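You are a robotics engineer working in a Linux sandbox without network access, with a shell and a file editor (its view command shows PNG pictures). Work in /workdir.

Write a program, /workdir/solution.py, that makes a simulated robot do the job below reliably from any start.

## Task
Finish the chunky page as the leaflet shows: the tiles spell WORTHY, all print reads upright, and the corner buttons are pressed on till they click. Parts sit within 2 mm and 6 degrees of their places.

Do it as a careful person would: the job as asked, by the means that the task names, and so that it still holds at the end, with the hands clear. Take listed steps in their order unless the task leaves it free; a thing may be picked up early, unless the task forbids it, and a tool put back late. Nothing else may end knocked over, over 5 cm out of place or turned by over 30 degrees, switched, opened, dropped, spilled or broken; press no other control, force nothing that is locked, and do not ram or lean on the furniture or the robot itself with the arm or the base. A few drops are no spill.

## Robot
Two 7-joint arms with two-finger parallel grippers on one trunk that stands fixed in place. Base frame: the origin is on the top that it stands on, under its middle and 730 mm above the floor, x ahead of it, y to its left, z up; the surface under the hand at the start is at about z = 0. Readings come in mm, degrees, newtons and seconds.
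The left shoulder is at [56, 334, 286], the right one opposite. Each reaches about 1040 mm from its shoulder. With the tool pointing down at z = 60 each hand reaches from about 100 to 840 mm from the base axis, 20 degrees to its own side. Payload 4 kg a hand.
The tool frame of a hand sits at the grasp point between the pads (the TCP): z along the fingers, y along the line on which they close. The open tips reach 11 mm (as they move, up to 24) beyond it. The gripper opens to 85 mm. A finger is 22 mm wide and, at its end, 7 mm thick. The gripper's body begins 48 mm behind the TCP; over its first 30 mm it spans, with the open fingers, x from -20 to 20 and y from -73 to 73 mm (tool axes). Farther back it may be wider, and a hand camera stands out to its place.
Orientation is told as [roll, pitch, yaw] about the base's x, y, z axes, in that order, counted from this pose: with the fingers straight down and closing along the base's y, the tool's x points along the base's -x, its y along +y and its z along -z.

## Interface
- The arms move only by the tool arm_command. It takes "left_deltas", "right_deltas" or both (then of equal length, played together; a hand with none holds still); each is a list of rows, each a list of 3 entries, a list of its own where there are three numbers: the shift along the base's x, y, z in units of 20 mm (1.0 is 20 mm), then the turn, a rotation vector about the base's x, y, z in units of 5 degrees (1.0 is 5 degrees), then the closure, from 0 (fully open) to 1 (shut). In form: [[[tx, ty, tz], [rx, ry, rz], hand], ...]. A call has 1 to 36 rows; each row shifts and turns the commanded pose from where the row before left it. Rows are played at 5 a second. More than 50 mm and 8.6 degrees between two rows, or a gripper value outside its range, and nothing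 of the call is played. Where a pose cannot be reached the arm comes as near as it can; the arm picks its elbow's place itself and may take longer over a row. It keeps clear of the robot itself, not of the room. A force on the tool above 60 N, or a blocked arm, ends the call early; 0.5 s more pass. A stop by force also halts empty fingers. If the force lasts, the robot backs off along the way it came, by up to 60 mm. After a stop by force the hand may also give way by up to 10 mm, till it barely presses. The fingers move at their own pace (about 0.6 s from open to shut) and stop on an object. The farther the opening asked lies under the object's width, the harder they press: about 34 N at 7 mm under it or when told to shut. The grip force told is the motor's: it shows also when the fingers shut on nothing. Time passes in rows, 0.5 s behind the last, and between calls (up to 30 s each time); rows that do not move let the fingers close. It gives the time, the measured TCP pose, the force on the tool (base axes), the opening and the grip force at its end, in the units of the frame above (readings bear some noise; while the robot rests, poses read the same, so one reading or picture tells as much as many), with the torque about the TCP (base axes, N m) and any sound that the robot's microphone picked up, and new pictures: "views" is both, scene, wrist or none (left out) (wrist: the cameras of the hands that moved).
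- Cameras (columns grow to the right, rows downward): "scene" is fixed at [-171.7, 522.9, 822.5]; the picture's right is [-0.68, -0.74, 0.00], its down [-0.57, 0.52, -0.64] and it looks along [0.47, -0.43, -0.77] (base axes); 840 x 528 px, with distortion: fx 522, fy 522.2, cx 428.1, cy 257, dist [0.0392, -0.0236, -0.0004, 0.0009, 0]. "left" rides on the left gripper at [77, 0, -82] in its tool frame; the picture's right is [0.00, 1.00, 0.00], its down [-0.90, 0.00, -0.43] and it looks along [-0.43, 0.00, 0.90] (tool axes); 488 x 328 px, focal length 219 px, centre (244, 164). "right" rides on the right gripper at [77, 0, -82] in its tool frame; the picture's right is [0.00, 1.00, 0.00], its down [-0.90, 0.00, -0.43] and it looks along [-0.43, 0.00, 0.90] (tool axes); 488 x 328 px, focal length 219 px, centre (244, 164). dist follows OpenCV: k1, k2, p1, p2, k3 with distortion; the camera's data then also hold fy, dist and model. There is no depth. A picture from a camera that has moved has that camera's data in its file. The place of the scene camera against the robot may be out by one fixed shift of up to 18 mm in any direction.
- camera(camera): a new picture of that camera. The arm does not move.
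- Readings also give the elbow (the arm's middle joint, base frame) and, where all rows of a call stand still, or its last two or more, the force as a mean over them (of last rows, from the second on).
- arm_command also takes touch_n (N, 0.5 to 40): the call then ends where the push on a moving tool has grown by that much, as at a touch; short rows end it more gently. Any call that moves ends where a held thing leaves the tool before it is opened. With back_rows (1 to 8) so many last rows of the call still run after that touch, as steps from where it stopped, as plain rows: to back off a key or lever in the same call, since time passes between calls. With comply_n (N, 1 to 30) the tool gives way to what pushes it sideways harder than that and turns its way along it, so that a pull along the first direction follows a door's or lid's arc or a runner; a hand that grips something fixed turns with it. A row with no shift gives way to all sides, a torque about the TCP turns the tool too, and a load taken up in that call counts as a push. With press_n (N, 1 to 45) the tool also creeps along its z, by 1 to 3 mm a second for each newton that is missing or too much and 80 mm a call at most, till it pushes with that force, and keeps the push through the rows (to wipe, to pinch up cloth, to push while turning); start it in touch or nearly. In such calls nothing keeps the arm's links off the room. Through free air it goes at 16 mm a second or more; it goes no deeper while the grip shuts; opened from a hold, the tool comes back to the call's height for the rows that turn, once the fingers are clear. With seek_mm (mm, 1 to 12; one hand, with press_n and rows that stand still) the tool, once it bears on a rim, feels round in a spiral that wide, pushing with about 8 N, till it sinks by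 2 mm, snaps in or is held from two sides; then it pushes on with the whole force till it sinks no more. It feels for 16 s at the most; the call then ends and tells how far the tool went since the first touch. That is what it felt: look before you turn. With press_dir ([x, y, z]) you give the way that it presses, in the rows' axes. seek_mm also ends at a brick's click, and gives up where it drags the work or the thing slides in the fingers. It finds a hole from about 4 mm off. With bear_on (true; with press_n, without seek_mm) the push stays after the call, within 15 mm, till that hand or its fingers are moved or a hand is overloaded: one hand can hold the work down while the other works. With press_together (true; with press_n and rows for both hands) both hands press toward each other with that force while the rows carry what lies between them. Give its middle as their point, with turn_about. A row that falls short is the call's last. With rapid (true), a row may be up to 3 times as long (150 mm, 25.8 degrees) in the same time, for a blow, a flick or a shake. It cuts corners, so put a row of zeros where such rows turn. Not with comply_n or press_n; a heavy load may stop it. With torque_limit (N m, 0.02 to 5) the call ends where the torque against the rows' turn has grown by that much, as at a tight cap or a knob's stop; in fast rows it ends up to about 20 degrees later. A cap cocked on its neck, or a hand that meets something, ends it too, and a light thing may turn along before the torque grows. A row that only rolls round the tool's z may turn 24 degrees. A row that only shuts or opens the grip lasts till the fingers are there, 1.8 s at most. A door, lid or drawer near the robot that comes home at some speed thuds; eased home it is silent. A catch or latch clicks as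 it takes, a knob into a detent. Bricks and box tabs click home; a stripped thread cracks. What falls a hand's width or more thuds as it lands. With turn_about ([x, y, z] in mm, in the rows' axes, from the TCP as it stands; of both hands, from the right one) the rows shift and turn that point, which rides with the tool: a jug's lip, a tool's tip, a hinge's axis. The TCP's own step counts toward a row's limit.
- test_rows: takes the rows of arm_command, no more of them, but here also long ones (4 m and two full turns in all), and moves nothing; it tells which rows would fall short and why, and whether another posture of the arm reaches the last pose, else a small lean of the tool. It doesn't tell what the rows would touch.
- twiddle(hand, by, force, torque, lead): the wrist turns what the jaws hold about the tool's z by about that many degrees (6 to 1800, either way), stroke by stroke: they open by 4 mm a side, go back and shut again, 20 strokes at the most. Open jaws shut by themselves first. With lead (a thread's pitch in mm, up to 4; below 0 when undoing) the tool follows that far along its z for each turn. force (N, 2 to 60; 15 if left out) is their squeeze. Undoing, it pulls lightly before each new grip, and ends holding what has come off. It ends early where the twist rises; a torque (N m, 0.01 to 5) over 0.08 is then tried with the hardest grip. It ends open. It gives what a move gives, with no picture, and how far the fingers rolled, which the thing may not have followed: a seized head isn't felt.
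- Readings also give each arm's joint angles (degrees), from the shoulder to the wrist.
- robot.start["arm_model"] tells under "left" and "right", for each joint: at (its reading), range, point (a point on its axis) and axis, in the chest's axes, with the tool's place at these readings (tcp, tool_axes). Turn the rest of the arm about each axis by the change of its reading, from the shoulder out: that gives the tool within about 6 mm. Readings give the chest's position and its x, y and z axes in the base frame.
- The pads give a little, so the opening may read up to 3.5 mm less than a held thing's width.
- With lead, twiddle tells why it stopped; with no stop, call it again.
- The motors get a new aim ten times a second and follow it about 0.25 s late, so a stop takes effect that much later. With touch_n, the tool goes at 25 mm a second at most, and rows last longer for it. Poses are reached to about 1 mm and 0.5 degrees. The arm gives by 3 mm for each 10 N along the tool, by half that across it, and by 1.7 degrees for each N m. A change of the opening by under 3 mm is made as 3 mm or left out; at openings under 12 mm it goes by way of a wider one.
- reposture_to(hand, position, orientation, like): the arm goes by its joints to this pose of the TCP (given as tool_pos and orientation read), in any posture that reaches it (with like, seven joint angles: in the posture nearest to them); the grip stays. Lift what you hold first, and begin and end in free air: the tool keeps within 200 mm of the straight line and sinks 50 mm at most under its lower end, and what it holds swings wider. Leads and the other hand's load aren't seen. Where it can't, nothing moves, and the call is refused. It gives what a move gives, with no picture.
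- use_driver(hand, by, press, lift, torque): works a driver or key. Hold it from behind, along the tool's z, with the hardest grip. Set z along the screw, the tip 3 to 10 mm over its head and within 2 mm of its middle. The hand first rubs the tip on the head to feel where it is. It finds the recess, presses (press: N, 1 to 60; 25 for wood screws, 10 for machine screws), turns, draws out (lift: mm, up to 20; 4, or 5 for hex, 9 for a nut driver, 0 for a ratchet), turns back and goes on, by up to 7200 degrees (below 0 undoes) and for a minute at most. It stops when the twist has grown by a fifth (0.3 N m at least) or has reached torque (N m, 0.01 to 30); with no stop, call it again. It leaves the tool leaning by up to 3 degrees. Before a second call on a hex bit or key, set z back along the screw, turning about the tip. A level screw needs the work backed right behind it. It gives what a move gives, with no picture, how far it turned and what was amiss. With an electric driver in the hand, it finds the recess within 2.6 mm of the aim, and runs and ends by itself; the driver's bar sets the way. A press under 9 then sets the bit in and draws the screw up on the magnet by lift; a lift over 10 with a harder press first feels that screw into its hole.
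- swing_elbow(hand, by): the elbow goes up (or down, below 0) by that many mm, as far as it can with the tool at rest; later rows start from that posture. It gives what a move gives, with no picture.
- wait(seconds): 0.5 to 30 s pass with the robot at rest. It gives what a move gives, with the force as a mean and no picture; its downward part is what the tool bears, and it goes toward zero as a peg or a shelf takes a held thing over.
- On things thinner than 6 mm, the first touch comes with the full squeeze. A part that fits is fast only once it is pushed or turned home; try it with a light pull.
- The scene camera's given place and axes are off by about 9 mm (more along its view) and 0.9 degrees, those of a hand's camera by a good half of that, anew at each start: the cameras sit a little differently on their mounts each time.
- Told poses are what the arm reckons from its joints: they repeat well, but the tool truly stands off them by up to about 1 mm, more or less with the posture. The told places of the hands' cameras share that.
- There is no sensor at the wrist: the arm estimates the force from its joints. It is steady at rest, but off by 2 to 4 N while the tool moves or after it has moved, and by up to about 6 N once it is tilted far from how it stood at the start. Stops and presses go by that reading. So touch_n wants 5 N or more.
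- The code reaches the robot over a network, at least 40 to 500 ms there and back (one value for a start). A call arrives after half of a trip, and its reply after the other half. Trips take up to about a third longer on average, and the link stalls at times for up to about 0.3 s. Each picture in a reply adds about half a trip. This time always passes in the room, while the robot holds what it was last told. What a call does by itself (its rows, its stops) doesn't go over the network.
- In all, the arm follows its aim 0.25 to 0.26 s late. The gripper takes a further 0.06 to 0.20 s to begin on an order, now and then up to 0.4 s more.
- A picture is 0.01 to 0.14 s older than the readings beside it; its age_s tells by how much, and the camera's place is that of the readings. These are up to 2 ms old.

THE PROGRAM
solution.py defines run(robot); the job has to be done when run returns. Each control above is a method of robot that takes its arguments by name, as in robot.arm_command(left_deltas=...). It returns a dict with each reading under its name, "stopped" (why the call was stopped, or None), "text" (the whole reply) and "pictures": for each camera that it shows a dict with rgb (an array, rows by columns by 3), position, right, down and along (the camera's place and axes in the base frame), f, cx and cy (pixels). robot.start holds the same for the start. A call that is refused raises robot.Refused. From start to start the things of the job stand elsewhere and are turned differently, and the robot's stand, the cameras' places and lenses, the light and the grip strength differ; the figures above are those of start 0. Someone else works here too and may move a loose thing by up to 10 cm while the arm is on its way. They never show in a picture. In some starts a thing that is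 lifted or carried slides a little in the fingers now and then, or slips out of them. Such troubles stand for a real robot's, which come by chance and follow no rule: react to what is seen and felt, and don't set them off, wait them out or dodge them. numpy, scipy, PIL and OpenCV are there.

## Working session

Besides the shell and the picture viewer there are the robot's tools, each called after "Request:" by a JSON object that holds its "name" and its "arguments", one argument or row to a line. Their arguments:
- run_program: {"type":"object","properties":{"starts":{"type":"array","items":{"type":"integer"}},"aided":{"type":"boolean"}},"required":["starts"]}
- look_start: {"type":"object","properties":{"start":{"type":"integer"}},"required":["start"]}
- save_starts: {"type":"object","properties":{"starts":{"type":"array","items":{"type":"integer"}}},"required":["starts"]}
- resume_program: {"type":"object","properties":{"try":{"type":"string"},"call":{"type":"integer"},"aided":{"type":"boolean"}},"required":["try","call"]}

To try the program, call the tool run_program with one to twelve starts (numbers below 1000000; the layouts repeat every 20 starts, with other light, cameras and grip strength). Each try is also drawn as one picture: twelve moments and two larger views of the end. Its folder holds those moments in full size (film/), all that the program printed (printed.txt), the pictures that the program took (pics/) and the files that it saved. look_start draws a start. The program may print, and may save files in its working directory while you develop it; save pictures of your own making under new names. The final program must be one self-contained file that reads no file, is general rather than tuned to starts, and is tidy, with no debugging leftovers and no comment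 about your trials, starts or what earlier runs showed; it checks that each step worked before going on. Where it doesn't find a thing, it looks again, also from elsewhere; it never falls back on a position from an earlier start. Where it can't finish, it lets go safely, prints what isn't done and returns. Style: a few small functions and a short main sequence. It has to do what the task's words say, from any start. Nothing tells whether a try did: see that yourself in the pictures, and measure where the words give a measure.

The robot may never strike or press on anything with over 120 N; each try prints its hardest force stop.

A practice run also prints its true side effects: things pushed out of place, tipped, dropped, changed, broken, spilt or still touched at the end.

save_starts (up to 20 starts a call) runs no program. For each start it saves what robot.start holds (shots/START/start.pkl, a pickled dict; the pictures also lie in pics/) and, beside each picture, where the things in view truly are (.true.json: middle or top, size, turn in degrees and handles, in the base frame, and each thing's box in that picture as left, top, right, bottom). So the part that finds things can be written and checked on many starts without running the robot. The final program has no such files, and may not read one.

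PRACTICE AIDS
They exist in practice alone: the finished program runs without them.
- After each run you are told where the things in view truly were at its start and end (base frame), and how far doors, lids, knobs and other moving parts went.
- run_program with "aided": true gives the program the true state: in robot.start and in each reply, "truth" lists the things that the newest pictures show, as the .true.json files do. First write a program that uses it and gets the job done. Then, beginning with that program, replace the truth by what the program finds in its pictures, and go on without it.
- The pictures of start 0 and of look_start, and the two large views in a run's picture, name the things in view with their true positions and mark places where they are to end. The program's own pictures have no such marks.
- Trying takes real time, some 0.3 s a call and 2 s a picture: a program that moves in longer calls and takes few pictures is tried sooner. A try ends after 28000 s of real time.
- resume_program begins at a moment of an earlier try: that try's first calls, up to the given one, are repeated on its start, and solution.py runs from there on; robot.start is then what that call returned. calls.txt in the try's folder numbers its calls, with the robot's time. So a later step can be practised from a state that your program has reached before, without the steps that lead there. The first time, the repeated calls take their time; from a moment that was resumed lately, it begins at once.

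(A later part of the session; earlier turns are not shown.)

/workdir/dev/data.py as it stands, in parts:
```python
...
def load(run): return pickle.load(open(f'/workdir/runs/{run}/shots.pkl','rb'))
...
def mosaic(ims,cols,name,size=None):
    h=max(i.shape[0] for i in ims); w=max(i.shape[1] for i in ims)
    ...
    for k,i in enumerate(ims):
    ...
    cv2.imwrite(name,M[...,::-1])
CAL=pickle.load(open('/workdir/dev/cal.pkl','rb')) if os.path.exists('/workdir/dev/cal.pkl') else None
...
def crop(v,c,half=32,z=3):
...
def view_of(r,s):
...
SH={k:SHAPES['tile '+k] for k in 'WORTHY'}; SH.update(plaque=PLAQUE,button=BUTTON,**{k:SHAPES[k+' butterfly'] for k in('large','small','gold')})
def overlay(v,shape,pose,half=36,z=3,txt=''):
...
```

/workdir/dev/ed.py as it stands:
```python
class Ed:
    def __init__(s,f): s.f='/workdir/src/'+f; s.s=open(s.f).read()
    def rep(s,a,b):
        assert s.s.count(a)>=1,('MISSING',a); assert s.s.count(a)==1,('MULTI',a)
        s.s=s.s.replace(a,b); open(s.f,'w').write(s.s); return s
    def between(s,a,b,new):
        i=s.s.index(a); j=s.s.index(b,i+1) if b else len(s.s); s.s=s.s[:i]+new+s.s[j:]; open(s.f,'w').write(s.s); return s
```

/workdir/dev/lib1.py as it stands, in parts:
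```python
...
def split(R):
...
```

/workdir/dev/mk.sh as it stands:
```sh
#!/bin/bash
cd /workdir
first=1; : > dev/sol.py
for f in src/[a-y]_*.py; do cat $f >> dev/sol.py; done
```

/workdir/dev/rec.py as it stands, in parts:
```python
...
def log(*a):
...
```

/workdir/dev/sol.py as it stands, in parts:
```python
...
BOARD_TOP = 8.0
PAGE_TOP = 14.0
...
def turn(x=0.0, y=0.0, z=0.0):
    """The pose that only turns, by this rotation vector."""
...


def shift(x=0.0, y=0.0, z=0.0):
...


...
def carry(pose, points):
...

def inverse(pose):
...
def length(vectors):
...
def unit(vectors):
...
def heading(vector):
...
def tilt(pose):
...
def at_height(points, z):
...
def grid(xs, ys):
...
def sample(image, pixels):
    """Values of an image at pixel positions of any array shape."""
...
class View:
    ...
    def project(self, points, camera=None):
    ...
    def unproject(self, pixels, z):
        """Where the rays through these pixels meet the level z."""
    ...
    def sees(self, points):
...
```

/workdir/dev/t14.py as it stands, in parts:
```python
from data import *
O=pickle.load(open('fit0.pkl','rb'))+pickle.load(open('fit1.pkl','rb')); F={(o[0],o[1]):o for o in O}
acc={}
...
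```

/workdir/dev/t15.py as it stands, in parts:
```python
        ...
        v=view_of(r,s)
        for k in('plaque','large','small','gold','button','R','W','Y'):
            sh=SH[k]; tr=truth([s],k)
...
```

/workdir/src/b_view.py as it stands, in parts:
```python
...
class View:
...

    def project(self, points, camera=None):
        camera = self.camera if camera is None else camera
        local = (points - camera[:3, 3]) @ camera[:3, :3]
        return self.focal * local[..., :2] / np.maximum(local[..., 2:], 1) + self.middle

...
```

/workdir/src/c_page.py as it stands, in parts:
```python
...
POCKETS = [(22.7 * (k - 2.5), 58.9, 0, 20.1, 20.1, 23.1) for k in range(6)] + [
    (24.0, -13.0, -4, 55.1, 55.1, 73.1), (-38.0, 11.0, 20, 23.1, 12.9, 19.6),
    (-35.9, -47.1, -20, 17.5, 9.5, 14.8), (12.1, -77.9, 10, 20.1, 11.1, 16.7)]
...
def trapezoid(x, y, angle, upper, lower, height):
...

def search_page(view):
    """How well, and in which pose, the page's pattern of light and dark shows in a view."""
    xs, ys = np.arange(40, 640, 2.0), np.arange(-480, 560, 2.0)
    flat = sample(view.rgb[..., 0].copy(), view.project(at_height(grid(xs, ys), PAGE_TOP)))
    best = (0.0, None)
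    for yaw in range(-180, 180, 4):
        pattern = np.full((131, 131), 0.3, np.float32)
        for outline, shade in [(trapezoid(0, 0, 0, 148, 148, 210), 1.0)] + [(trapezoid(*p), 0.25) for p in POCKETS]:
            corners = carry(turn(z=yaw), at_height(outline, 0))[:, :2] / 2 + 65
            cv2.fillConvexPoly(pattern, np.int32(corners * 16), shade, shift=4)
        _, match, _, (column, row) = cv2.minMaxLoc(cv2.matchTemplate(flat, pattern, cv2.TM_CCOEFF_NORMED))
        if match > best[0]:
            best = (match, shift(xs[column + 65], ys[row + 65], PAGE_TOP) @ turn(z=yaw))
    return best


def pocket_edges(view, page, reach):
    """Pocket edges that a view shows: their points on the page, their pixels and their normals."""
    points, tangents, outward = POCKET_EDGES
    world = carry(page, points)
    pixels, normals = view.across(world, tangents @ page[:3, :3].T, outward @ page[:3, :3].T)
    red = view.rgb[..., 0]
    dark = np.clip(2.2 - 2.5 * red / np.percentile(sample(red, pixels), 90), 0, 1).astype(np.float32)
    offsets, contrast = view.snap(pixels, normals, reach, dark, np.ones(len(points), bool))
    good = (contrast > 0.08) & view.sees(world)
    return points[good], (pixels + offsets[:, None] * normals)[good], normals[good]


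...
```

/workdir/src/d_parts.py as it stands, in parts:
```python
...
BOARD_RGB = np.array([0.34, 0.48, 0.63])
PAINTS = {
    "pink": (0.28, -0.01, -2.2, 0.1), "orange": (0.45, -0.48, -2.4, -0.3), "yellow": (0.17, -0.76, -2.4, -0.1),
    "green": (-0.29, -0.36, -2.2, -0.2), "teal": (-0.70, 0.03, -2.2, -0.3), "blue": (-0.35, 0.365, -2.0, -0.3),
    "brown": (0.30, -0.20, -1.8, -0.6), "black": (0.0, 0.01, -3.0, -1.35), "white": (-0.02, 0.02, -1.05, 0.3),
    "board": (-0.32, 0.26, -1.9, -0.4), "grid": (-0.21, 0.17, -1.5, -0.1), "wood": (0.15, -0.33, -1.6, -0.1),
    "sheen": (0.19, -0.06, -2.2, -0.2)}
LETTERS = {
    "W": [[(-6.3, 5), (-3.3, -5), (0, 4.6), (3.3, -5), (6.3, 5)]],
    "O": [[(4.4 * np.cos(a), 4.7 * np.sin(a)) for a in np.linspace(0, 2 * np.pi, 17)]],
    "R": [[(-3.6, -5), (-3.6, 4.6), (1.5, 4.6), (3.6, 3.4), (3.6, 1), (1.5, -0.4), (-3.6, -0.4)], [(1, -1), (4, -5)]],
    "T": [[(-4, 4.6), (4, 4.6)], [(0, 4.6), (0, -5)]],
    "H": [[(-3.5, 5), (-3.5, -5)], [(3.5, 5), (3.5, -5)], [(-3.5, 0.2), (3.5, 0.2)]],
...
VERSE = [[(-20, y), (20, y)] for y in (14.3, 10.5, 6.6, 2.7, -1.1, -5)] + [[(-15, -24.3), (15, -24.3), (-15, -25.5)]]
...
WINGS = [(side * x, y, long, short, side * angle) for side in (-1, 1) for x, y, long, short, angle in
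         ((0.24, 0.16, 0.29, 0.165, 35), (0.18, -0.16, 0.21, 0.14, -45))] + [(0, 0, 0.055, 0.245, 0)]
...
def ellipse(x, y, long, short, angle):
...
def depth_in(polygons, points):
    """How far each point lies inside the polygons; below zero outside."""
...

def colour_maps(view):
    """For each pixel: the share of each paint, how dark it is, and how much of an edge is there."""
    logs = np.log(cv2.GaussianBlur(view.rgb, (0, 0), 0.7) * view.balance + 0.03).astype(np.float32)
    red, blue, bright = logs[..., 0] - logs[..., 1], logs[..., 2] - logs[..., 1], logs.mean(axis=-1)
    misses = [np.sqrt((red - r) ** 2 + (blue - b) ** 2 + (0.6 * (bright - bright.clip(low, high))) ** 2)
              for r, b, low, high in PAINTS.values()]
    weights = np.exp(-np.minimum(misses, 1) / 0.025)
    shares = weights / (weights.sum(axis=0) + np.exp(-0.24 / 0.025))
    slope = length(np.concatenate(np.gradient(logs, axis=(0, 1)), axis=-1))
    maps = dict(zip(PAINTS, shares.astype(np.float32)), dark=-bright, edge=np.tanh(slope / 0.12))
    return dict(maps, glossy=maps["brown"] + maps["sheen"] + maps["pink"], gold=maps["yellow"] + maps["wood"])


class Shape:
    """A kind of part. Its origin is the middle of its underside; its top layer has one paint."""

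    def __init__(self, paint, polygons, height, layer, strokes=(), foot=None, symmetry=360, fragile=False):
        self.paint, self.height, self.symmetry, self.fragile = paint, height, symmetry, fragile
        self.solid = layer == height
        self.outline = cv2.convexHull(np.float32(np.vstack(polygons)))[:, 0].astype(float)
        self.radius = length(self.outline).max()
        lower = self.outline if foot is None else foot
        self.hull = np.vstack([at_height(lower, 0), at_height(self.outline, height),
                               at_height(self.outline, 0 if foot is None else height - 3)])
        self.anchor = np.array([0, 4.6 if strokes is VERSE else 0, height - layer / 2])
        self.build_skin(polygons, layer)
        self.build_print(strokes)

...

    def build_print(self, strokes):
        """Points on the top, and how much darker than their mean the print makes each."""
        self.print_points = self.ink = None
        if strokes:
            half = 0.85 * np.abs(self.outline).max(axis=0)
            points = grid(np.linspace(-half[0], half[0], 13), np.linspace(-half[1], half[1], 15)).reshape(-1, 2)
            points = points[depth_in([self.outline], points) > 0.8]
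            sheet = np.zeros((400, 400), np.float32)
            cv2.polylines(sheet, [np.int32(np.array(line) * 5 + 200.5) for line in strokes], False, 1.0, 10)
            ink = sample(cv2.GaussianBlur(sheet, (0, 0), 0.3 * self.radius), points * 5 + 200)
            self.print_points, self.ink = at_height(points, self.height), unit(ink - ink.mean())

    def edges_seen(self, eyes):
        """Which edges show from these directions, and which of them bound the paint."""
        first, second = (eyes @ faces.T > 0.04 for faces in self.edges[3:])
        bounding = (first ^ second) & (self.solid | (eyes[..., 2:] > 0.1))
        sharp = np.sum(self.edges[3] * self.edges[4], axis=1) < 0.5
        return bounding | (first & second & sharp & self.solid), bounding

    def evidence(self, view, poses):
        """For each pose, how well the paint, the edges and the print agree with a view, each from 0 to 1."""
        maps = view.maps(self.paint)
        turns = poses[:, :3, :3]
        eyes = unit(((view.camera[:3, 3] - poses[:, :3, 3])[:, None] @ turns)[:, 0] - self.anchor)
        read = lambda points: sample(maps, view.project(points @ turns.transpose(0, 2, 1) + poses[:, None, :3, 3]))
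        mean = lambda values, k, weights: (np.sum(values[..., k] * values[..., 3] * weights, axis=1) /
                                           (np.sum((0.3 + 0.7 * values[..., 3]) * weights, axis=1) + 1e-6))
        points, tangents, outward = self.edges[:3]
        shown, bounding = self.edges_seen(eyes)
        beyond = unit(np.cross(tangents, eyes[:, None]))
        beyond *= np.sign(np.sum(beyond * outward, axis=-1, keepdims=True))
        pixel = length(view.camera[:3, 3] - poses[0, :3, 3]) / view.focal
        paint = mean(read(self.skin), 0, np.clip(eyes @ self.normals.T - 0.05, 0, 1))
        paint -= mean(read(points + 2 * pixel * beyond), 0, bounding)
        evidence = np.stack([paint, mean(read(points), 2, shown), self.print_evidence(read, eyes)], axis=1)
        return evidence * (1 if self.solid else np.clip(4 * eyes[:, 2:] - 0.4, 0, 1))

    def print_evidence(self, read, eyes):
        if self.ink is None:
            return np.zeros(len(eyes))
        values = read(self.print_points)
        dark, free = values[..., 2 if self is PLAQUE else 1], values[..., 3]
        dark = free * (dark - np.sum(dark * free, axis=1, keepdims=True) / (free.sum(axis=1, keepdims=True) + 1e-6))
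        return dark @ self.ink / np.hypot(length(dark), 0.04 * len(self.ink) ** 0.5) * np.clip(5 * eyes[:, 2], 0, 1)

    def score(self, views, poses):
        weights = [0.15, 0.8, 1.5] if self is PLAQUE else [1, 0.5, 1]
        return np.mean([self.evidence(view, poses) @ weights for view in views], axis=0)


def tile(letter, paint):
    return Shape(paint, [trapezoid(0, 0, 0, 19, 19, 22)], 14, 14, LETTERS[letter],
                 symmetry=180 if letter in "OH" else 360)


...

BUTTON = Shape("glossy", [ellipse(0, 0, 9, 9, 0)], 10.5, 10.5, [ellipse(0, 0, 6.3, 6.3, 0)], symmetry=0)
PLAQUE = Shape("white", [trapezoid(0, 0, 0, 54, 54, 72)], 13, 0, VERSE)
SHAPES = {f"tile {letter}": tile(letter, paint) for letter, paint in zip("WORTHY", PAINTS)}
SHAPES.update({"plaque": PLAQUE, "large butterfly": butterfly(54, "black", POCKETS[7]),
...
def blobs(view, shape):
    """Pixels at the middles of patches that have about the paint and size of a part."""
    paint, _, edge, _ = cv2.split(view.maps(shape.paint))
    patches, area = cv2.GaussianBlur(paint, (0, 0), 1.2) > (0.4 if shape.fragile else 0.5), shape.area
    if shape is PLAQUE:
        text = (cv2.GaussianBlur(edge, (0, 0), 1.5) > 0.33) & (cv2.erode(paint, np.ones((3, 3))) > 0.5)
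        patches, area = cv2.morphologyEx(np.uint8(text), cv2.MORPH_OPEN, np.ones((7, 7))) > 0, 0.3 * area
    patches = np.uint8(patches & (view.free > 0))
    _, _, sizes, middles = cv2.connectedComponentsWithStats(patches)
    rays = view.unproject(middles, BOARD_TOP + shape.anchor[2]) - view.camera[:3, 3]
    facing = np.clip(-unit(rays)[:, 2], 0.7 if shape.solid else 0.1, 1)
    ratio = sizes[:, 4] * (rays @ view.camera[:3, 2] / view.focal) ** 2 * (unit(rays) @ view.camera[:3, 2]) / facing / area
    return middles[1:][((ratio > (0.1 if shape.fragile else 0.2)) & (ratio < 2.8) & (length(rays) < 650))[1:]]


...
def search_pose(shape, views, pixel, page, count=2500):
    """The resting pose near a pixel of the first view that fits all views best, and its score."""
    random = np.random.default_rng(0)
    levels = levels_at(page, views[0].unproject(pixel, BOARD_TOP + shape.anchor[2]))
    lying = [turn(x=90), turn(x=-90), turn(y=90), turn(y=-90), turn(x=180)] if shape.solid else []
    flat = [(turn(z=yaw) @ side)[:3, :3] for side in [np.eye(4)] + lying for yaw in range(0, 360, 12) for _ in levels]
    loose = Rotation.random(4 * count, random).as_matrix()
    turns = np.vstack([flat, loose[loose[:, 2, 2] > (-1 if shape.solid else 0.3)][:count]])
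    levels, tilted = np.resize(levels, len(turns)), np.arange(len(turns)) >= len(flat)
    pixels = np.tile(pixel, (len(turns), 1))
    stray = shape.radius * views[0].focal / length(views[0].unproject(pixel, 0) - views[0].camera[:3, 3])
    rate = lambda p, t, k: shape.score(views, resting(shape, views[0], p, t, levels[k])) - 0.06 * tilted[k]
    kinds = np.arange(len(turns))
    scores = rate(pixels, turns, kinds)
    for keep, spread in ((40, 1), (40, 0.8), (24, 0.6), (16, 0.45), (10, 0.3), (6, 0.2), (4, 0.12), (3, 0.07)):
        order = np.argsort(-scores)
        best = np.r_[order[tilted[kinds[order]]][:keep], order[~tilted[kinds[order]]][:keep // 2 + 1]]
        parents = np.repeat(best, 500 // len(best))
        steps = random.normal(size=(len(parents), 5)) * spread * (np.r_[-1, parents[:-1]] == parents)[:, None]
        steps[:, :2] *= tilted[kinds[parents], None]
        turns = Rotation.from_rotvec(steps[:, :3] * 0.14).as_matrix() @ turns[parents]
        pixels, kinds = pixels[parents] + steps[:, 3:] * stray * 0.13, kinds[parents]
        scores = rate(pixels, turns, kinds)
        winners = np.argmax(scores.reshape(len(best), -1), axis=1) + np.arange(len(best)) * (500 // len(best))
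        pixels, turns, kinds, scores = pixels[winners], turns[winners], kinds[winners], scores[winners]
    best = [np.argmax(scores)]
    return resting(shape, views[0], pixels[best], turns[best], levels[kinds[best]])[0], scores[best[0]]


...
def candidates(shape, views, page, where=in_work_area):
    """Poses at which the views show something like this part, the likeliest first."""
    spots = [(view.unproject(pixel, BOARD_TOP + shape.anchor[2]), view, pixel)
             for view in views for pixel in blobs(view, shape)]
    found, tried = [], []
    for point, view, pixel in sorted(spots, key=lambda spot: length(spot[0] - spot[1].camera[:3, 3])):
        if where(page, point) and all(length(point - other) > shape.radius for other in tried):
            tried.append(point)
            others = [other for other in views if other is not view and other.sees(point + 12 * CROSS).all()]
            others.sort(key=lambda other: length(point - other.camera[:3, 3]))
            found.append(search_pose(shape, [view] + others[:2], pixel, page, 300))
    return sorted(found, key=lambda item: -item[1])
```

View /workdir/dev/a.png

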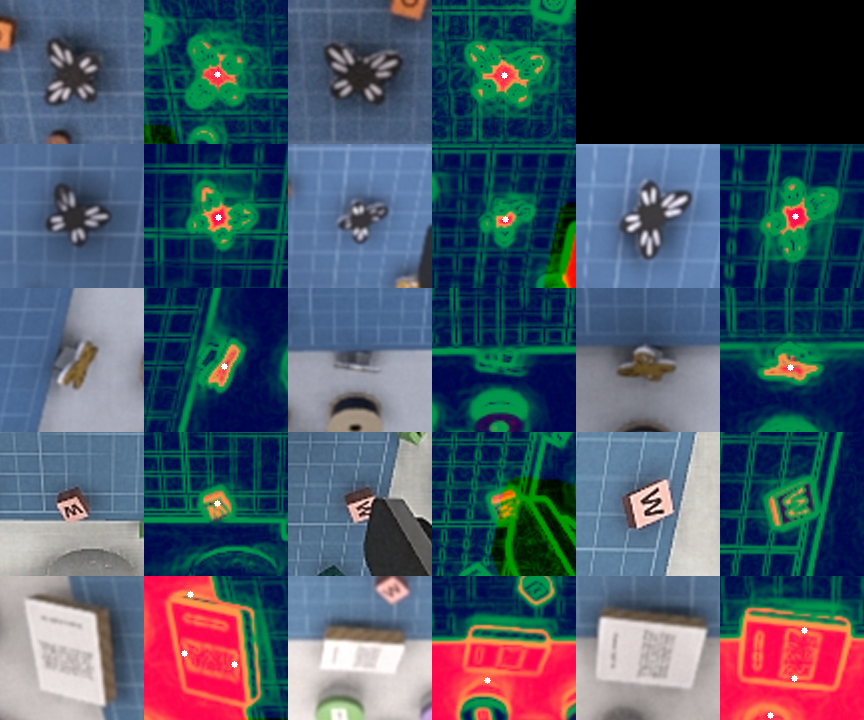

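```bash
cd /workdir/dev; python - <<'E'
from ed import Ed
e=Ed('c_page.py')
e.between('def search_page(','def pocket_edges(','''def search_pattern(view, image, level, layers, half):
    """How well, and in which pose, flat layers of (outline, shade) show in one of a view's images."""
    xs, ys = np.arange(-60, 660, 2.0), np.arange(-660, 760, 2.0)
    points = at_height(grid(xs, ys), level)
    flat = np.where(view.sees(points), sample(np.float32(image), view.project(points)), np.float32(0.3))
    best = (0.0, np.eye(4))
    for yaw in range(-180, 180, 4):
        pattern = np.full((2 * half + 1,) * 2, 0.3, np.float32)
        for outline, shade in layers:
            corners = carry(turn(z=yaw), at_height(outline, 0))[:, :2] / 2 + half
            cv2.fillConvexPoly(pattern, np.int32(corners * 16), shade, shift=4)
        _, match, _, (column, row) = cv2.minMaxLoc(cv2.matchTemplate(flat, pattern, cv2.TM_CCOEFF_NORMED))
        if match > best[0]:
            best = (match, shift(xs[column + half], ys[row + half], level) @ turn(z=yaw))
    return best


def search_page(view):
    layers = [(trapezoid(0, 0, 0, 148, 148, 210), 1.0)] + [(trapezoid(*pocket), 0.25) for pocket in POCKETS]
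    return search_pattern(view, view.rgb[..., 0], PAGE_TOP, layers, 65)


''')
e=Ed('d_parts.py')
e.between('def colour_maps(','class Shape','''def log_colours(view, rgb):
    return np.log(cv2.GaussianBlur(rgb, (0, 0), 0.7) * view.balance + 0.03).astype(np.float32)


def paint_shares(logs):
    red, blue, bright = logs[..., 0] - logs[..., 1], logs[..., 2] - logs[..., 1], logs.mean(axis=-1)
    misses = [np.sqrt((red - r) ** 2 + (blue - b) ** 2 + (0.6 * (bright - bright.clip(low, high))) ** 2)
              for r, b, low, high in PAINTS.values()]
    weights = np.exp(-np.minimum(misses, 1) / 0.025)
    return dict(zip(PAINTS, np.float32(weights / (weights.sum(axis=0) + np.exp(-0.24 / 0.025)))))


def colour_maps(view):
    """For each pixel: the share of each paint, how dark it is, and how much of an edge is there."""
    logs = log_colours(view, view.rgb)
    maps = paint_shares(logs)
    unslotted = paint_shares(log_colours(view, cv2.morphologyEx(view.rgb, cv2.MORPH_OPEN, np.ones((3, 3)))))
    slope = length(np.concatenate(np.gradient(logs, axis=(0, 1)), axis=-1))
    return dict(maps, dark=-logs.mean(axis=-1), edge=np.tanh(slope / 0.12), black=unslotted["black"],
                gold=unslotted["yellow"] + unslotted["wood"], pink=maps["pink"] + maps["sheen"],
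                brown=maps["brown"] + maps["pink"] + maps["sheen"])


''')
e.rep('Shape("glossy"','Shape("brown"')
e.between('    paint, _, edge, _ =','    _, _, sizes','''    paint, _, edge, _ = cv2.split(view.maps(shape.paint))
    if shape is PLAQUE:
        layers = [(trapezoid(0, y, 0, width, width, height), shade) for y, width, height, shade in
                  ((0, 57, 75, 1.0), (0, 48, 66, 0.0), (4.6, 40, 22, 1.0), (-25, 31, 4, 1.0))]
        match, pose = search_pattern(view, edge, BOARD_TOP + shape.height, layers, 24)
        return view.project(carry(pose, [shape.anchor * [1, 1, 0]]))[:int(match > 0.35)]
    patches = np.uint8((cv2.GaussianBlur(paint, (0, 0), 1.2) > (0.4 if shape.fragile else 0.5)) & (view.free > 0))
''')
e.rep('/ facing / area','/ facing / shape.area')
e.rep('- 0.06 * tilted[k]','- 0.12 * tilted[k]')
e.between('    spots = [(view.unproject',None,'''    fits = [search_pose(shape, [view], pixel, page, 300) for view in views for pixel in blobs(view, shape)
            if where(page, view.unproject(pixel, BOARD_TOP + shape.anchor[2]))]
    found = []
    for pose, score in sorted(fits, key=lambda fit: -fit[1]):
        near = lambda fit: length(fit[0][:2, 3] - pose[:2, 3]) < shape.radius + 5
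        if not any(map(near, found)):
            found.append((pose, score + 0.05 * min(sum(map(near, fits)) - 1, 2)))
    return sorted(found, key=lambda fit: -fit[1])


''')
E
./mk.sh; export OMP_NUM_THREADS=1 OPENBLAS_NUM_THREADS=1; sed -i "s/for k in('plaque','large','small','gold','button','R','W','Y')/for k in('large','small','gold','button','R','W')/" t15.py; time (python t15.py 0 & python t15.py 1; wait); python t16.py
```

```text
W time 3.0 min true [1.98, 2.26] max false [1.59, 1.6]
    close false [(1.42, '4', 'corner but', 90), (1.4, '5', 'corner but', 90), (1.39, '8', 'corner but', 90), (1.34, '10', 'corner but', 90), (1.31, '2', 'corner but', 90)]
O time 0.5 min true [2.08, 2.11] max false []
    close false []
R time 0.6 min true [2.1, 2.12] max false [1.5, 1.54]
    close false [(1.39, '11', 'gold chunk', 74), (1.35, '12', 'gold chunk', 55), (1.32, '7', 'gold chunk', 65), (1.29, '4', 'gold chunk', 90), (1.28, '2', 'gold chunk', 90)]
T time 0.5 min true [2.07, 2.1] max false [1.26]
    close false []
H time 0.4 min true [1.71, 1.91] max false []
    close false []
Y time 0.4 min true [1.51, 1.88] max false [1.58]
    010_start10 [(1.58, 0, [373, 454])]
    close false []
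plaque time 4.2 min true [1.53, 1.85] max false [1.5, 1.51]
    close false []
button time 6.3 min true [1.63, 1.65] max false [1.79, 1.81]
    close false [(1.46, '7', 'pink lette', 56), (1.35, '11', 'pink lette', 34), (1.35, '12', 'pink lette', 0), (1.27, '3', 'pink lette', 90), (1.23, '0', 'orange let', 90)]
large time 1.7 min true [1.05, 1.06] max false [0.91, 0.93]
    010_start14 [(0.93, 0, [382, -92]), (0.86, 0, [343, -159]), (0.8, 0, [337, -328])]
    close false [(0.85, '0', 'small chun', 22), (0.85, '11', 'small chun', 39), (0.84, '11', 'small chun', 29), (0.83, '14', 'small chun', 22), (0.81, '13', 'small chun', 18)]
small time 2.2 min true [0.84, 0.9] max false [1.15, 1.17]
    009_start0 [(1.09, 0, [342, -427]), (1.0, 0, [490, 9]), (0.96, 0, [311, -493])]
    010_start5 [(1.11, 0, [382, -151]), (0.98, 0, [299, -475]), (0.93, 1, [265, -351])]
    010_start8 [(1.02, 0, [443, -203]), (0.99, 1, [421, -347]), (0.97, 0, [346, -522])]
    010_start13 [(1.15, 0, [342, -425]), (1.12, 1, [425, -314]), (1.07, 0, [399, -97])]
    010_start17 [(1.17, 0, [341, -426]), (1.12, 0, [471, -83]), (0.84, 1, [515, -303])]
    010_start2 [(1.07, 0, [330, -212]), (0.95, 0, [345, -524]), (0.9, 1, [326, -443])]
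    010_start4 [(1.13, 0, [350, -427]), (1.1, 1, [471, -215]), (0.99, 0, [392, -90])]
    010_start7 [(1.06, 0, [294, -475]), (1.03, 0, [434, -28]), (0.95, 1, [357, -286])]
    010_start10 [(1.06, 0, [342, -378]), (1.06, 0, [476, 8]), (1.02, 1, [400, -141])]
    010_start12 [(1.15, 0, [293, -375]), (1.05, 0, [320, -86]), (1.03, 1, [418, -222])]
    010_start14 [(1.15, 0, [336, -326]), (1.01, 1, [333, -150]), (1.01, 0, [377, -89])]
    close false [(0.93, '11', 'large chun', 0), (0.92, '4', 'large chun', 64), (0.91, '2', 'large chun', 58), (0.89, '2', 'large chun', 53), (0.86, '4', 'large chun', 21)]
gold time 4.0 min true [0.75, 1.0] max false [0.98, 0.98]
    010_start17 [(0.98, 0, [433, 49]), (0.93, 0, [338, 121]), (0.87, 0, [333, -38])]
    close false [(0.81, '2', 'orange let', 83), (0.8, '3', [342, 95], 51), (0.8, '17', [330, 123], 35), (0.8, '12', 'yellow let', 66), (0.79, '17', [330, 120], 61)]
real	3m18.651s
user	6m18.887s
sys	0m0.782s
```

```bash
cd /workdir/dev; python - <<'E'
from ed import Ed
e=Ed('d_parts.py')
e.between('    unslotted = ','class Shape','''    unslotted = log_colours(view, cv2.morphologyEx(view.rgb, cv2.MORPH_OPEN, cv2.getStructuringElement(2, (5, 5))))
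    red, green, blue = cv2.split(unslotted)
    black = np.clip((-1.05 - blue) / 0.3 + 0.5, 0, 1) * np.clip(3 - np.abs(red - green + 0.06) / 0.07, 0, 1)
    gold = paint_shares(unslotted)
    slope = length(np.concatenate(np.gradient(logs, axis=(0, 1)), axis=-1))
    return dict(maps, dark=-logs.mean(axis=-1), edge=np.tanh(slope / 0.12), black=black,
                gold=gold["yellow"] + gold["wood"], pink=maps["pink"] + maps["sheen"],
                brown=maps["brown"] + maps["pink"] + maps["sheen"])


''')
E
./mk.sh; cat > t17.py <<'E'
from data import *
ims=[]
for r,k,c in (('010_start2','large',(326,-221,16)),('010_start8','small',(418,-336,16)),('010_start14','large',(366,-84,16)),('010_start17','gold',(328,-381,11)),('010_start10','Y',(381,465,15)),('010_start13','small',(342,-425,9))):
    D=load(r); n=0
    for s in D['shots']:
        if s['tag']=='page': continue
        v=view_of(r,s); p=v.project(np.array(c,float))
        if 0<p[0]<488 and 0<p[1]<328 and n<4 and length(c-v.camera[:3,3])<(500 if s['tag']=='survey' else 180):
            n+=1; a,M=crop(v,c,36,2); m=cv2.warpAffine(v.maps(SH[k].paint)[...,[0,2,3]]*np.float32([1,.6,.3]),M,(144,144))
            for b in blobs(v,SH[k]):
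                cv2.circle(m,tuple(np.int32(M@np.r_[b,1])),3,(1,1,1),-1)
                if length(b-p)<25:
                    P,sc=search_pose(SH[k],[v],b,CAL[r,'left']['page'],300); a=overlay(v,SH[k],P,36,2,'%.2f %d'%(sc,tilt(P)))
            ims+=[a,m]
    ims+=[np.zeros((144,144,3))]*(8-2*n)
mosaic(ims,8,'a.png')
E
python t17.py
```

```text
(no output)
```

View /workdir/dev/a.png

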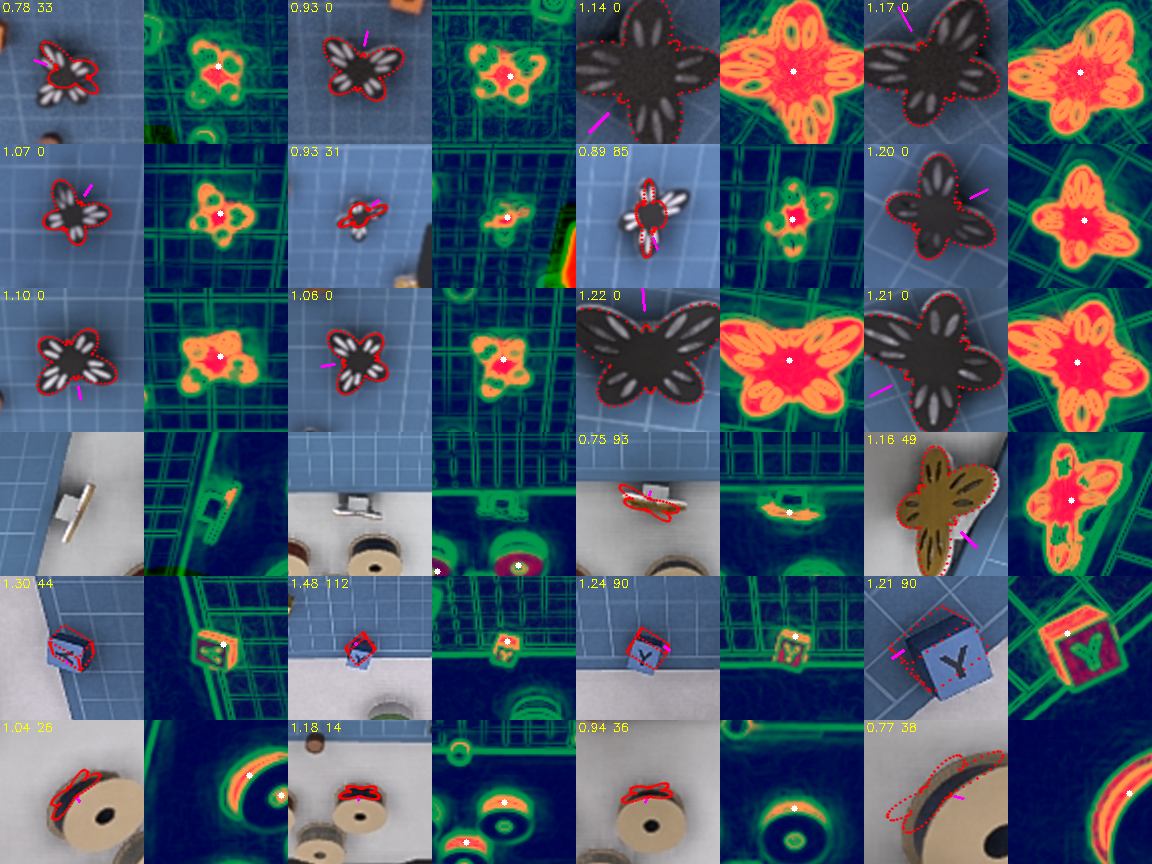

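```bash
cd /workdir/dev; python - <<'E'
from ed import Ed
e=Ed('d_parts.py')
e.between('PAINTS = {','LETTERS','''PAINTS = {
    "pink": (0.28, -0.01, -2.2, 0.1), "orange": (0.45, -0.50, -2.4, -0.3), "yellow": (0.17, -0.78, -2.4, -0.1),
    "green": (-0.29, -0.36, -2.2, -0.2), "teal": (-0.74, 0.03, -2.2, -0.3), "blue": (-0.35, 0.375, -2.0, -0.2),
    "brown": (0.30, -0.20, -1.8, -0.6), "sheen": (0.21, -0.07, -2.2, -0.2), "wood": (0.15, -0.35, -1.6, -0.1),
    "board": (-0.32, 0.26, -1.9, -0.2), "black": (0.0, 0.01, -3.0, -1.35), "white": (-0.02, 0.02, -1.05, 0.3)}
''')
e.rep('''UP = np''','''SLOTS = [(side * x, y, long, 0.026, side * angle) for side in (-1, 1) for x, y, long, angle in
         ((0.31, 0.205, 0.135, 35), (0.18, 0.23, 0.1, 52), (0.272, 0.085, 0.092, 17), (0.22, -0.13, 0.076, -30),
          (0.148, -0.21, 0.075, -55))]
UP = np''')
e.between('def paint_shares','class Shape','''def paint_shares(logs):
    """How much each pixel belongs to each paint, which a sheen may make paler."""
    red, blue, bright = logs[..., 0] - logs[..., 1], logs[..., 2] - logs[..., 1], logs.mean(axis=-1)
    misses = []
    for r, b, low, high in PAINTS.values():
        depth = np.clip((red * r + blue * b) / (r * r + b * b), 0.72, 1.03)
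        shade = 0.6 * (bright - bright.clip(low, high))
        misses.append(np.sqrt((red - depth * r) ** 2 + (blue - depth * b) ** 2 + shade ** 2))
    weights = np.exp(-np.minimum(misses, 1) / 0.02)
    return dict(zip(PAINTS, np.float32(weights / (weights.sum(axis=0) + np.exp(-0.22 / 0.02)))))


def colour_maps(view):
    """For each paint, its share of each pixel and how strongly print shows there; and the edges' strength."""
    logs = log_colours(view, view.rgb)
    unslotted = log_colours(view, cv2.morphologyEx(view.rgb, cv2.MORPH_OPEN, cv2.getStructuringElement(2, (5, 5))))
    shares, wings = paint_shares(logs), paint_shares(unslotted)
    red, green, blue = cv2.split(unslotted)
    black = np.clip((-1.15 - blue) / 0.3 + 0.5, 0, 1) * np.clip(2.5 - np.abs(red - green + 0.03) / 0.08, 0, 1)
    edge = np.tanh(length(np.concatenate(np.gradient(logs, axis=(0, 1)), axis=-1)) / 0.12)
    dark = -logs.mean(axis=-1)
    maps = {paint: (share, dark) for paint, share in shares.items()}
    maps.update(pink=(shares["pink"] + shares["sheen"], dark), white=(shares["white"], edge),
                brown=(shares["brown"] + shares["pink"] + shares["sheen"], dark), black=(black, -logs[..., 2]),
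                gold=(wings["yellow"] + wings["wood"], logs[..., 0] - 2 * logs[..., 2]))
    return maps, edge


''')
e.rep('''strokes=(), foot=None, symmetry=360, fragile=False):''','''drawing, foot=None, symmetry=360):''')
e.rep('''self.paint, self.height, self.symmetry, self.fragile = paint, height, symmetry, fragile
        self.solid = layer == height''','''self.paint, self.height, self.symmetry = paint, height, symmetry
        self.solid, self.winged = layer == height, foot is not None''')
e.rep('''[0, 4.6 if strokes is VERSE else 0, height - layer / 2]''','''[0, 0, height - layer / 2]''')
e.rep('self.build_print(strokes)','self.build_print(drawing)')
e.between('    def build_print','    def edges_seen','''    def build_print(self, drawing):
        """Points in the plane of the top, and how much more than their mean the drawing covers each."""
        half, count = np.abs(self.outline).max(axis=0) * (1.15 if self.winged else 0.85), 21 if self.winged else 14
        points = grid(np.linspace(-half[0], half[0], count), np.linspace(-half[1], half[1], count)).reshape(-1, 2)
        points = points[depth_in([self.outline], points) > (-4 if self.winged else 0.8)]
        ink = sample(cv2.GaussianBlur(drawing, (0, 0), 5 if self.winged else 0.3 * self.radius), points * 5 + 200)
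        self.print_points, self.ink = at_height(points, self.height), unit(ink - ink.mean())

''')
e.rep('''        if self.ink is None:
            return np.zeros(len(eyes))
''','')
e.rep('values[..., 2 if self is PLAQUE else 1]','values[..., 1]')
e.rep('''[0.15, 0.8, 1.5] if self is PLAQUE else [1, 0.5, 1]''','''[0.15, 0.8, 1.5] if self is PLAQUE else [0.7, 0.4, 1.5] if self.winged else [1, 0.5, 1]''')
e.between('def tile(','SHAPES = {','''def drawn(strokes=(), patches=()):
    """A drawing at five pixels to the mm, of strokes and of patches with their shades."""
    sheet, pixels = np.zeros((400, 400), np.float32), lambda points: np.int32(np.array(points) * 5 + 200.5)
    cv2.polylines(sheet, [pixels(line) for line in strokes], False, 1.0, 10)
    for outline, shade in patches:
        cv2.fillConvexPoly(sheet, pixels(outline), shade)
    return sheet


def tile(letter, paint):
    return Shape(paint, [trapezoid(0, 0, 0, 19, 19, 22)], 14, 14, drawn(LETTERS[letter]),
                 symmetry=180 if letter in "OH" else 360)


def butterfly(span, paint, pocket):
    wings, slots = ([ellipse(*np.array(oval) * [span, span, span, span, 1]) for oval in ovals]
                    for ovals in (WINGS, SLOTS))
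    drawing = drawn(patches=[(wing, 1.0) for wing in wings] + [(slot, 0.1) for slot in slots])
    return Shape(paint, wings, 15, 1, drawing, foot=trapezoid(0, 0, 0, *np.array(pocket[3:]) - 1.1))


BUTTON = Shape("brown", [ellipse(0, 0, 9, 9, 0)], 10.5, 10.5, drawn([ellipse(0, 0, 6.6, 6.6, 0)]), symmetry=0)
PLAQUE = Shape("white", [trapezoid(0, 0, 0, 54, 54, 72)], 13, 0, drawn(VERSE))
''')
e.rep('[shape.anchor * [1, 1, 0]]','[[0, 0, 0]]')
e.rep('(0.4 if shape.fragile else 0.5)','(0.4 if shape.winged else 0.5)').rep('(0.1 if shape.fragile else 0.2)','(0.1 if shape.winged else 0.2)')
e.rep('''for yaw in range(0, 360, 12) for _ in levels]
''','''for yaw in range(0, 360, 12) for _ in levels]
    flat += flat[:30 * len(levels)] * 6
''')
e.rep('''    pixels = np.tile(pixel, (len(turns), 1))
    stray = shape.radius * views[0].focal / length(views[0].unproject(pixel, 0) - views[0].camera[:3, 3])
''','''    stray = shape.radius * views[0].focal / length(views[0].unproject(pixel, 0) - views[0].camera[:3, 3])
    pixels = pixel + random.normal(size=(len(turns), 2)) * stray * random.choice([0, 0.1, 0.25], (len(turns), 1))
''')
e=Ed('b_view.py')
e.between('        """For each pixel: the share','    def project','''        """For each pixel: the share of this paint, its print, the edge strength, and whether it is free."""
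        self.colours = self.colours or colour_maps(self)
        return cv2.merge([*self.colours[0][paint], self.colours[1], self.free])

''')
E
./mk.sh; export OMP_NUM_THREADS=1 OPENBLAS_NUM_THREADS=1; time (python t15.py 0 & python t15.py 1; wait); python t16.py;  python t9.py 0 & python t9.py 1; wait; python t10.py | grep -v "multi [1-9]"
```

```text
W time 2.2 min true [2.0, 2.3] max false [1.57, 1.58]
    close false [(1.38, '8', 'corner but', 90), (1.36, '5', 'corner but', 90), (1.34, '4', 'corner but', 90), (1.3, '0', 'corner but', 90), (1.28, '5', 'corner but', 90)]
O time 0.6 min true [2.21, 2.3] max false []
    close false []
R time 0.7 min true [2.23, 2.34] max false [1.56, 1.57]
    close false [(1.34, '12', 'gold chunk', 81), (1.33, '3', 'gold chunk', 90), (1.32, '7', 'gold chunk', 65), (1.32, '10', 'gold chunk', 58), (1.29, '0', 'gold chunk', 75)]
T time 0.5 min true [2.17, 2.2] max false [1.15]
    close false []
H time 0.4 min true [1.74, 1.96] max false [1.42]
    close false []
Y time 0.7 min true [2.05, 2.11] max false [1.2, 1.23]
    close false []
plaque time 4.2 min true [1.72, 1.92] max false [1.51, 1.54]
    010_start11 [(1.51, 0, [338, 302]), (1.48, 0, [477, -2]), (1.42, 0, [435, -339])]
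    close false []
button time 5.3 min true [1.7, 1.74] max false [1.87, 1.91]
    close false [(1.5, '7', 'pink lette', 57), (1.42, '11', 'pink lette', 90), (1.38, '8', 'pink lette', 90), (1.38, '12', 'pink lette', 36), (1.36, '11', 'pink lette', 90)]
large time 3.5 min true [1.71, 1.98] max false [1.8, 1.84]
    010_start14 [(1.72, 0, [336, -326]), (1.71, 1, [365, -84]), (1.67, 0, [293, -392])]
    close false [(1.6, '14', 'small chun', 20), (1.59, '14', 'small chun', 27), (1.57, '2', 'small chun', 28), (1.56, '3', 'small chun', 0), (1.56, '3', 'small chun', 80)]
small time 4.6 min true [1.49, 1.62] max false [2.05, 2.06]
    009_start0 [(2.02, 0, [343, -427]), (1.91, 0, [307, -498]), (1.88, 1, [528, -252])]
    010_start5 [(2.01, 0, [299, -476]), (1.82, 0, [262, -544]), (1.81, 0, [372, -148])]
    010_start8 [(2.04, 0, [346, -523]), (1.85, 0, [445, -203]), (1.74, 0, [328, -601])]
    010_start17 [(2.06, 0, [341, -426]), (1.74, 0, [307, -498]), (1.65, 0, [471, -84])]
    010_start2 [(1.88, 0, [345, -525]), (1.88, 0, [326, -212]), (1.77, 1, [316, -438])]
    010_start7 [(2.03, 0, [296, -477]), (1.71, 1, [355, -277]), (1.69, 0, [436, -43])]
    010_start10 [(2.0, 0, [347, -378]), (1.85, 1, [392, -147]), (1.79, 0, [313, -445])]
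    010_start12 [(2.01, 0, [292, -375]), (2.01, 1, [431, -226]), (1.98, 0, [265, -443])]
    close false [(1.69, '2', [365, -530], 27), (1.68, '14', [352, -324], 24), (1.67, '7', [306, -476], 20), (1.64, '13', [354, -425], 25), (1.64, '12', [330, -397], 20)]
gold time 7.2 min true [1.38, 1.91] max false [1.64, 1.65]
    010_start17 [(1.59, 0, [493, 352]), (1.55, 0, [429, 38]), (1.5, 0, [331, 92])]
    close false [(1.56, '17', 'yellow let', 50), (1.52, '7', 'yellow let', 71), (1.51, '14', 'yellow let', 71), (1.5, '0', 'yellow let', 68), (1.49, '13', 'yellow let', 45)]
71.77520895004272
83.32344961166382
8 H one 90 [ 0.09  0.27 -0.72] -16 0 1.82 [0.87 0.98 0.46]
8 button one 0 [-1.65  0.93  3.05] 0 19 1.71 [0.97 0.9  0.35]
2 button one 0 [0.92 0.16 4.  ] 0 90 1.78 [0.91 0.83 0.38]
4 button one 0 [-0.8   2.58  8.15] 0 0 1.6 [0.97 0.9  0.15]
12 T one 34 [ 0.41 -1.13 -0.29] -160 92 1.67 [ 0.81  0.77 -0.08]
12 button one 0 [1.32 1.54 4.41] 0 33 1.79 [0.97 0.95 0.47]
14 button one 0 [-2.16  0.79  5.  ] 0 42 1.67 [0.86 0.89 0.35]
('H', 0) 8 [-0.22  0.2  -0.17  0.38] [0.56 0.39 0.05 0.26] min [2.26 0.86 0.89 0.9 ] med [2.37 0.97 0.92 0.93]
('O', 0) 13 [-0.14  0.09 -0.22  0.4 ] [0.48 0.5  0.03 0.64] min [2.23 0.82 0.96 0.9 ] med [2.3  0.88 0.99 0.92]
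('R', 0) 10 [-0.25  0.22 -0.2   0.58] [0.39 0.33 0.03 0.73] min [2.22 0.8  0.96 0.9 ] med [2.3  0.89 0.99 0.91]
('T', 0) 10 [-0.08 -0.02 -0.14  0.3 ] [0.37 0.45 0.07 0.6 ] min [2.3  0.95 0.83 0.9 ] med [2.39 0.98 0.93 0.93]
('W', 0) 10 [ 0.03  0.27 -0.19  0.31] [0.37 0.4  0.09 0.56] min [2.29 0.96 0.81 0.88] med [2.36 0.98 0.91 0.91]
('Y', 0) 11 [-0.22  0.12 -0.19  0.26] [0.39 0.25 0.04 0.74] min [1.96 0.56 0.81 0.91] med [2.01 0.64 0.92 0.92]
('button', 0) 39 [0.02 0.03 0.03 0.03] [0.67 0.54 0.06 0.25] min [1.68 0.72 0.83 0.22] med [1.88 0.94 0.94 0.44]
('gold', 0) 10 [ 0.15 -0.02 -0.57 -0.2 ] [0.59 0.29 0.11 0.93] min [2.3  0.76 0.91 0.88] med [2.37 0.81 0.97 0.93]
('large', 0) 13 [ 0.15 -0.06 -0.57 -0.19] [0.52 0.53 0.15 0.66] min [1.99 0.67 0.94 0.69] med [2.12 0.75 0.96 0.77]
('plaque', 0) 10 [-0.31  0.02 -0.88  0.31] [0.39 0.44 0.07 0.53] min [2.19 0.66 0.98 0.85] med [2.26 0.9  1.   0.88]
('small', 0) 12 [ 0.09  0.01 -0.67 -0.12] [0.33 0.56 0.11 0.75] min [1.89 0.6  0.87 0.72] med [2.21 0.79 0.96 0.83]
13
real	4m21.607s
user	8m8.817s
sys	0m1.381s
```

```bash
cd /workdir/dev; python - <<'E'
from ed import Ed
e=Ed('d_parts.py')
e.rep('np.clip(4 * eyes[:, 2:] - 0.4, 0, 1)','np.clip(1.7 * eyes[:, 2:] - 0.1, 0, 1)')
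E
./mk.sh; python - <<'E'
from data import *
O=pickle.load(open('fit0.pkl','rb'))+pickle.load(open('fit1.pkl','rb'))
for r,tag,k,t,res in O:
    if t['tilt']>3:
        P=res[1][0]; sh=SH[k]; H=carry(P,sh.hull); o=np.argsort(H[:,2]); pg=CAL[r,'left']['page']
        print(r[9:],k,'tilt',round(tilt(P)),'down dir in part',round(heading(-P[2,:2])),'face dir world',round(heading(P[:2,2])),'local',carry(inverse(pg),P[:3,3])[:2],'score',round(res[1][1],2), *( [[list(sh.hull[i].round())+[H[i,2].round(1)] for i in o[[0,2,4]]].__str__().replace('np.float64','').replace('(','').replace(')',''),'foot z',H[:4,2]] if sh.winged else []))
E
```

```text
0 W tilt 33 down dir in part 0 face dir world 59 local [-410.71  -92.34] score 2.21
0 gold tilt 39 down dir in part -165 face dir world -101 local [406.16   9.13] score 2.12 [[-10.0, 8.0, 0.0, -0.7], [-22.0, 9.0, 12.0, 1.1], [-16.0, -12.0, 12.0, 1.3]] foot z [-0.56  5.49 10.77 -0.72]
3 plaque tilt 10 down dir in part -90 face dir world 88 local [-409.34   -2.99] score 2.05
3 gold tilt 45 down dir in part 90 face dir world -98 local [408.58  56.73] score 2.08 [[-10.0, 8.0, 0.0, -0.5], [-17.0, 17.0, 12.0, 1.3], [-19.0, 17.0, 12.0, 1.5]] foot z [10.58 10.59 -0.45 -0.48]
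8 H tilt 90 down dir in part 180 face dir world 152 local [ -40.92 -152.41] score 1.64
11 plaque tilt 13 down dir in part 7 face dir world 89 local [-404.83    0.94] score 1.96
17 small tilt 43 down dir in part -15 face dir world -28 local [331.84 183.29] score 2.01 [[8.0, 7.0, 0.0, -1.5], [19.0, 8.0, 12.0, 0.2], [14.0, -10.0, 12.0, 0.3]] foot z [ 4.19 -1.32 -1.49  9.27]
17 gold tilt 51 down dir in part -90 face dir world -100 local [406.26 -10.05] score 1.74 [[-5.0, -8.0, 0.0, -1.0], [-11.0, -16.0, 12.0, 0.6], [11.0, -16.0, 12.0, 0.7]] foot z [-0.98 -0.97 11.09 11.06]
2 H tilt 38 down dir in part -78 face dir world 78 local [-403.11  -38.47] score 2.16
4 H tilt 36 down dir in part 37 face dir world 179 local [ -91.7  -140.71] score 2.2
10 W tilt 35 down dir in part -91 face dir world 169 local [-124.66 -144.81] score 2.16
12 T tilt 34 down dir in part -136 face dir world -180 local [-193.56 -140.31] score 2.01
12 plaque tilt 11 down dir in part -108 face dir world -1 local [-262.72  181.44] score 2.0
14 T tilt 26 down dir in part 0 face dir world 150 local [  60.65 -151.68] score 2.21
```

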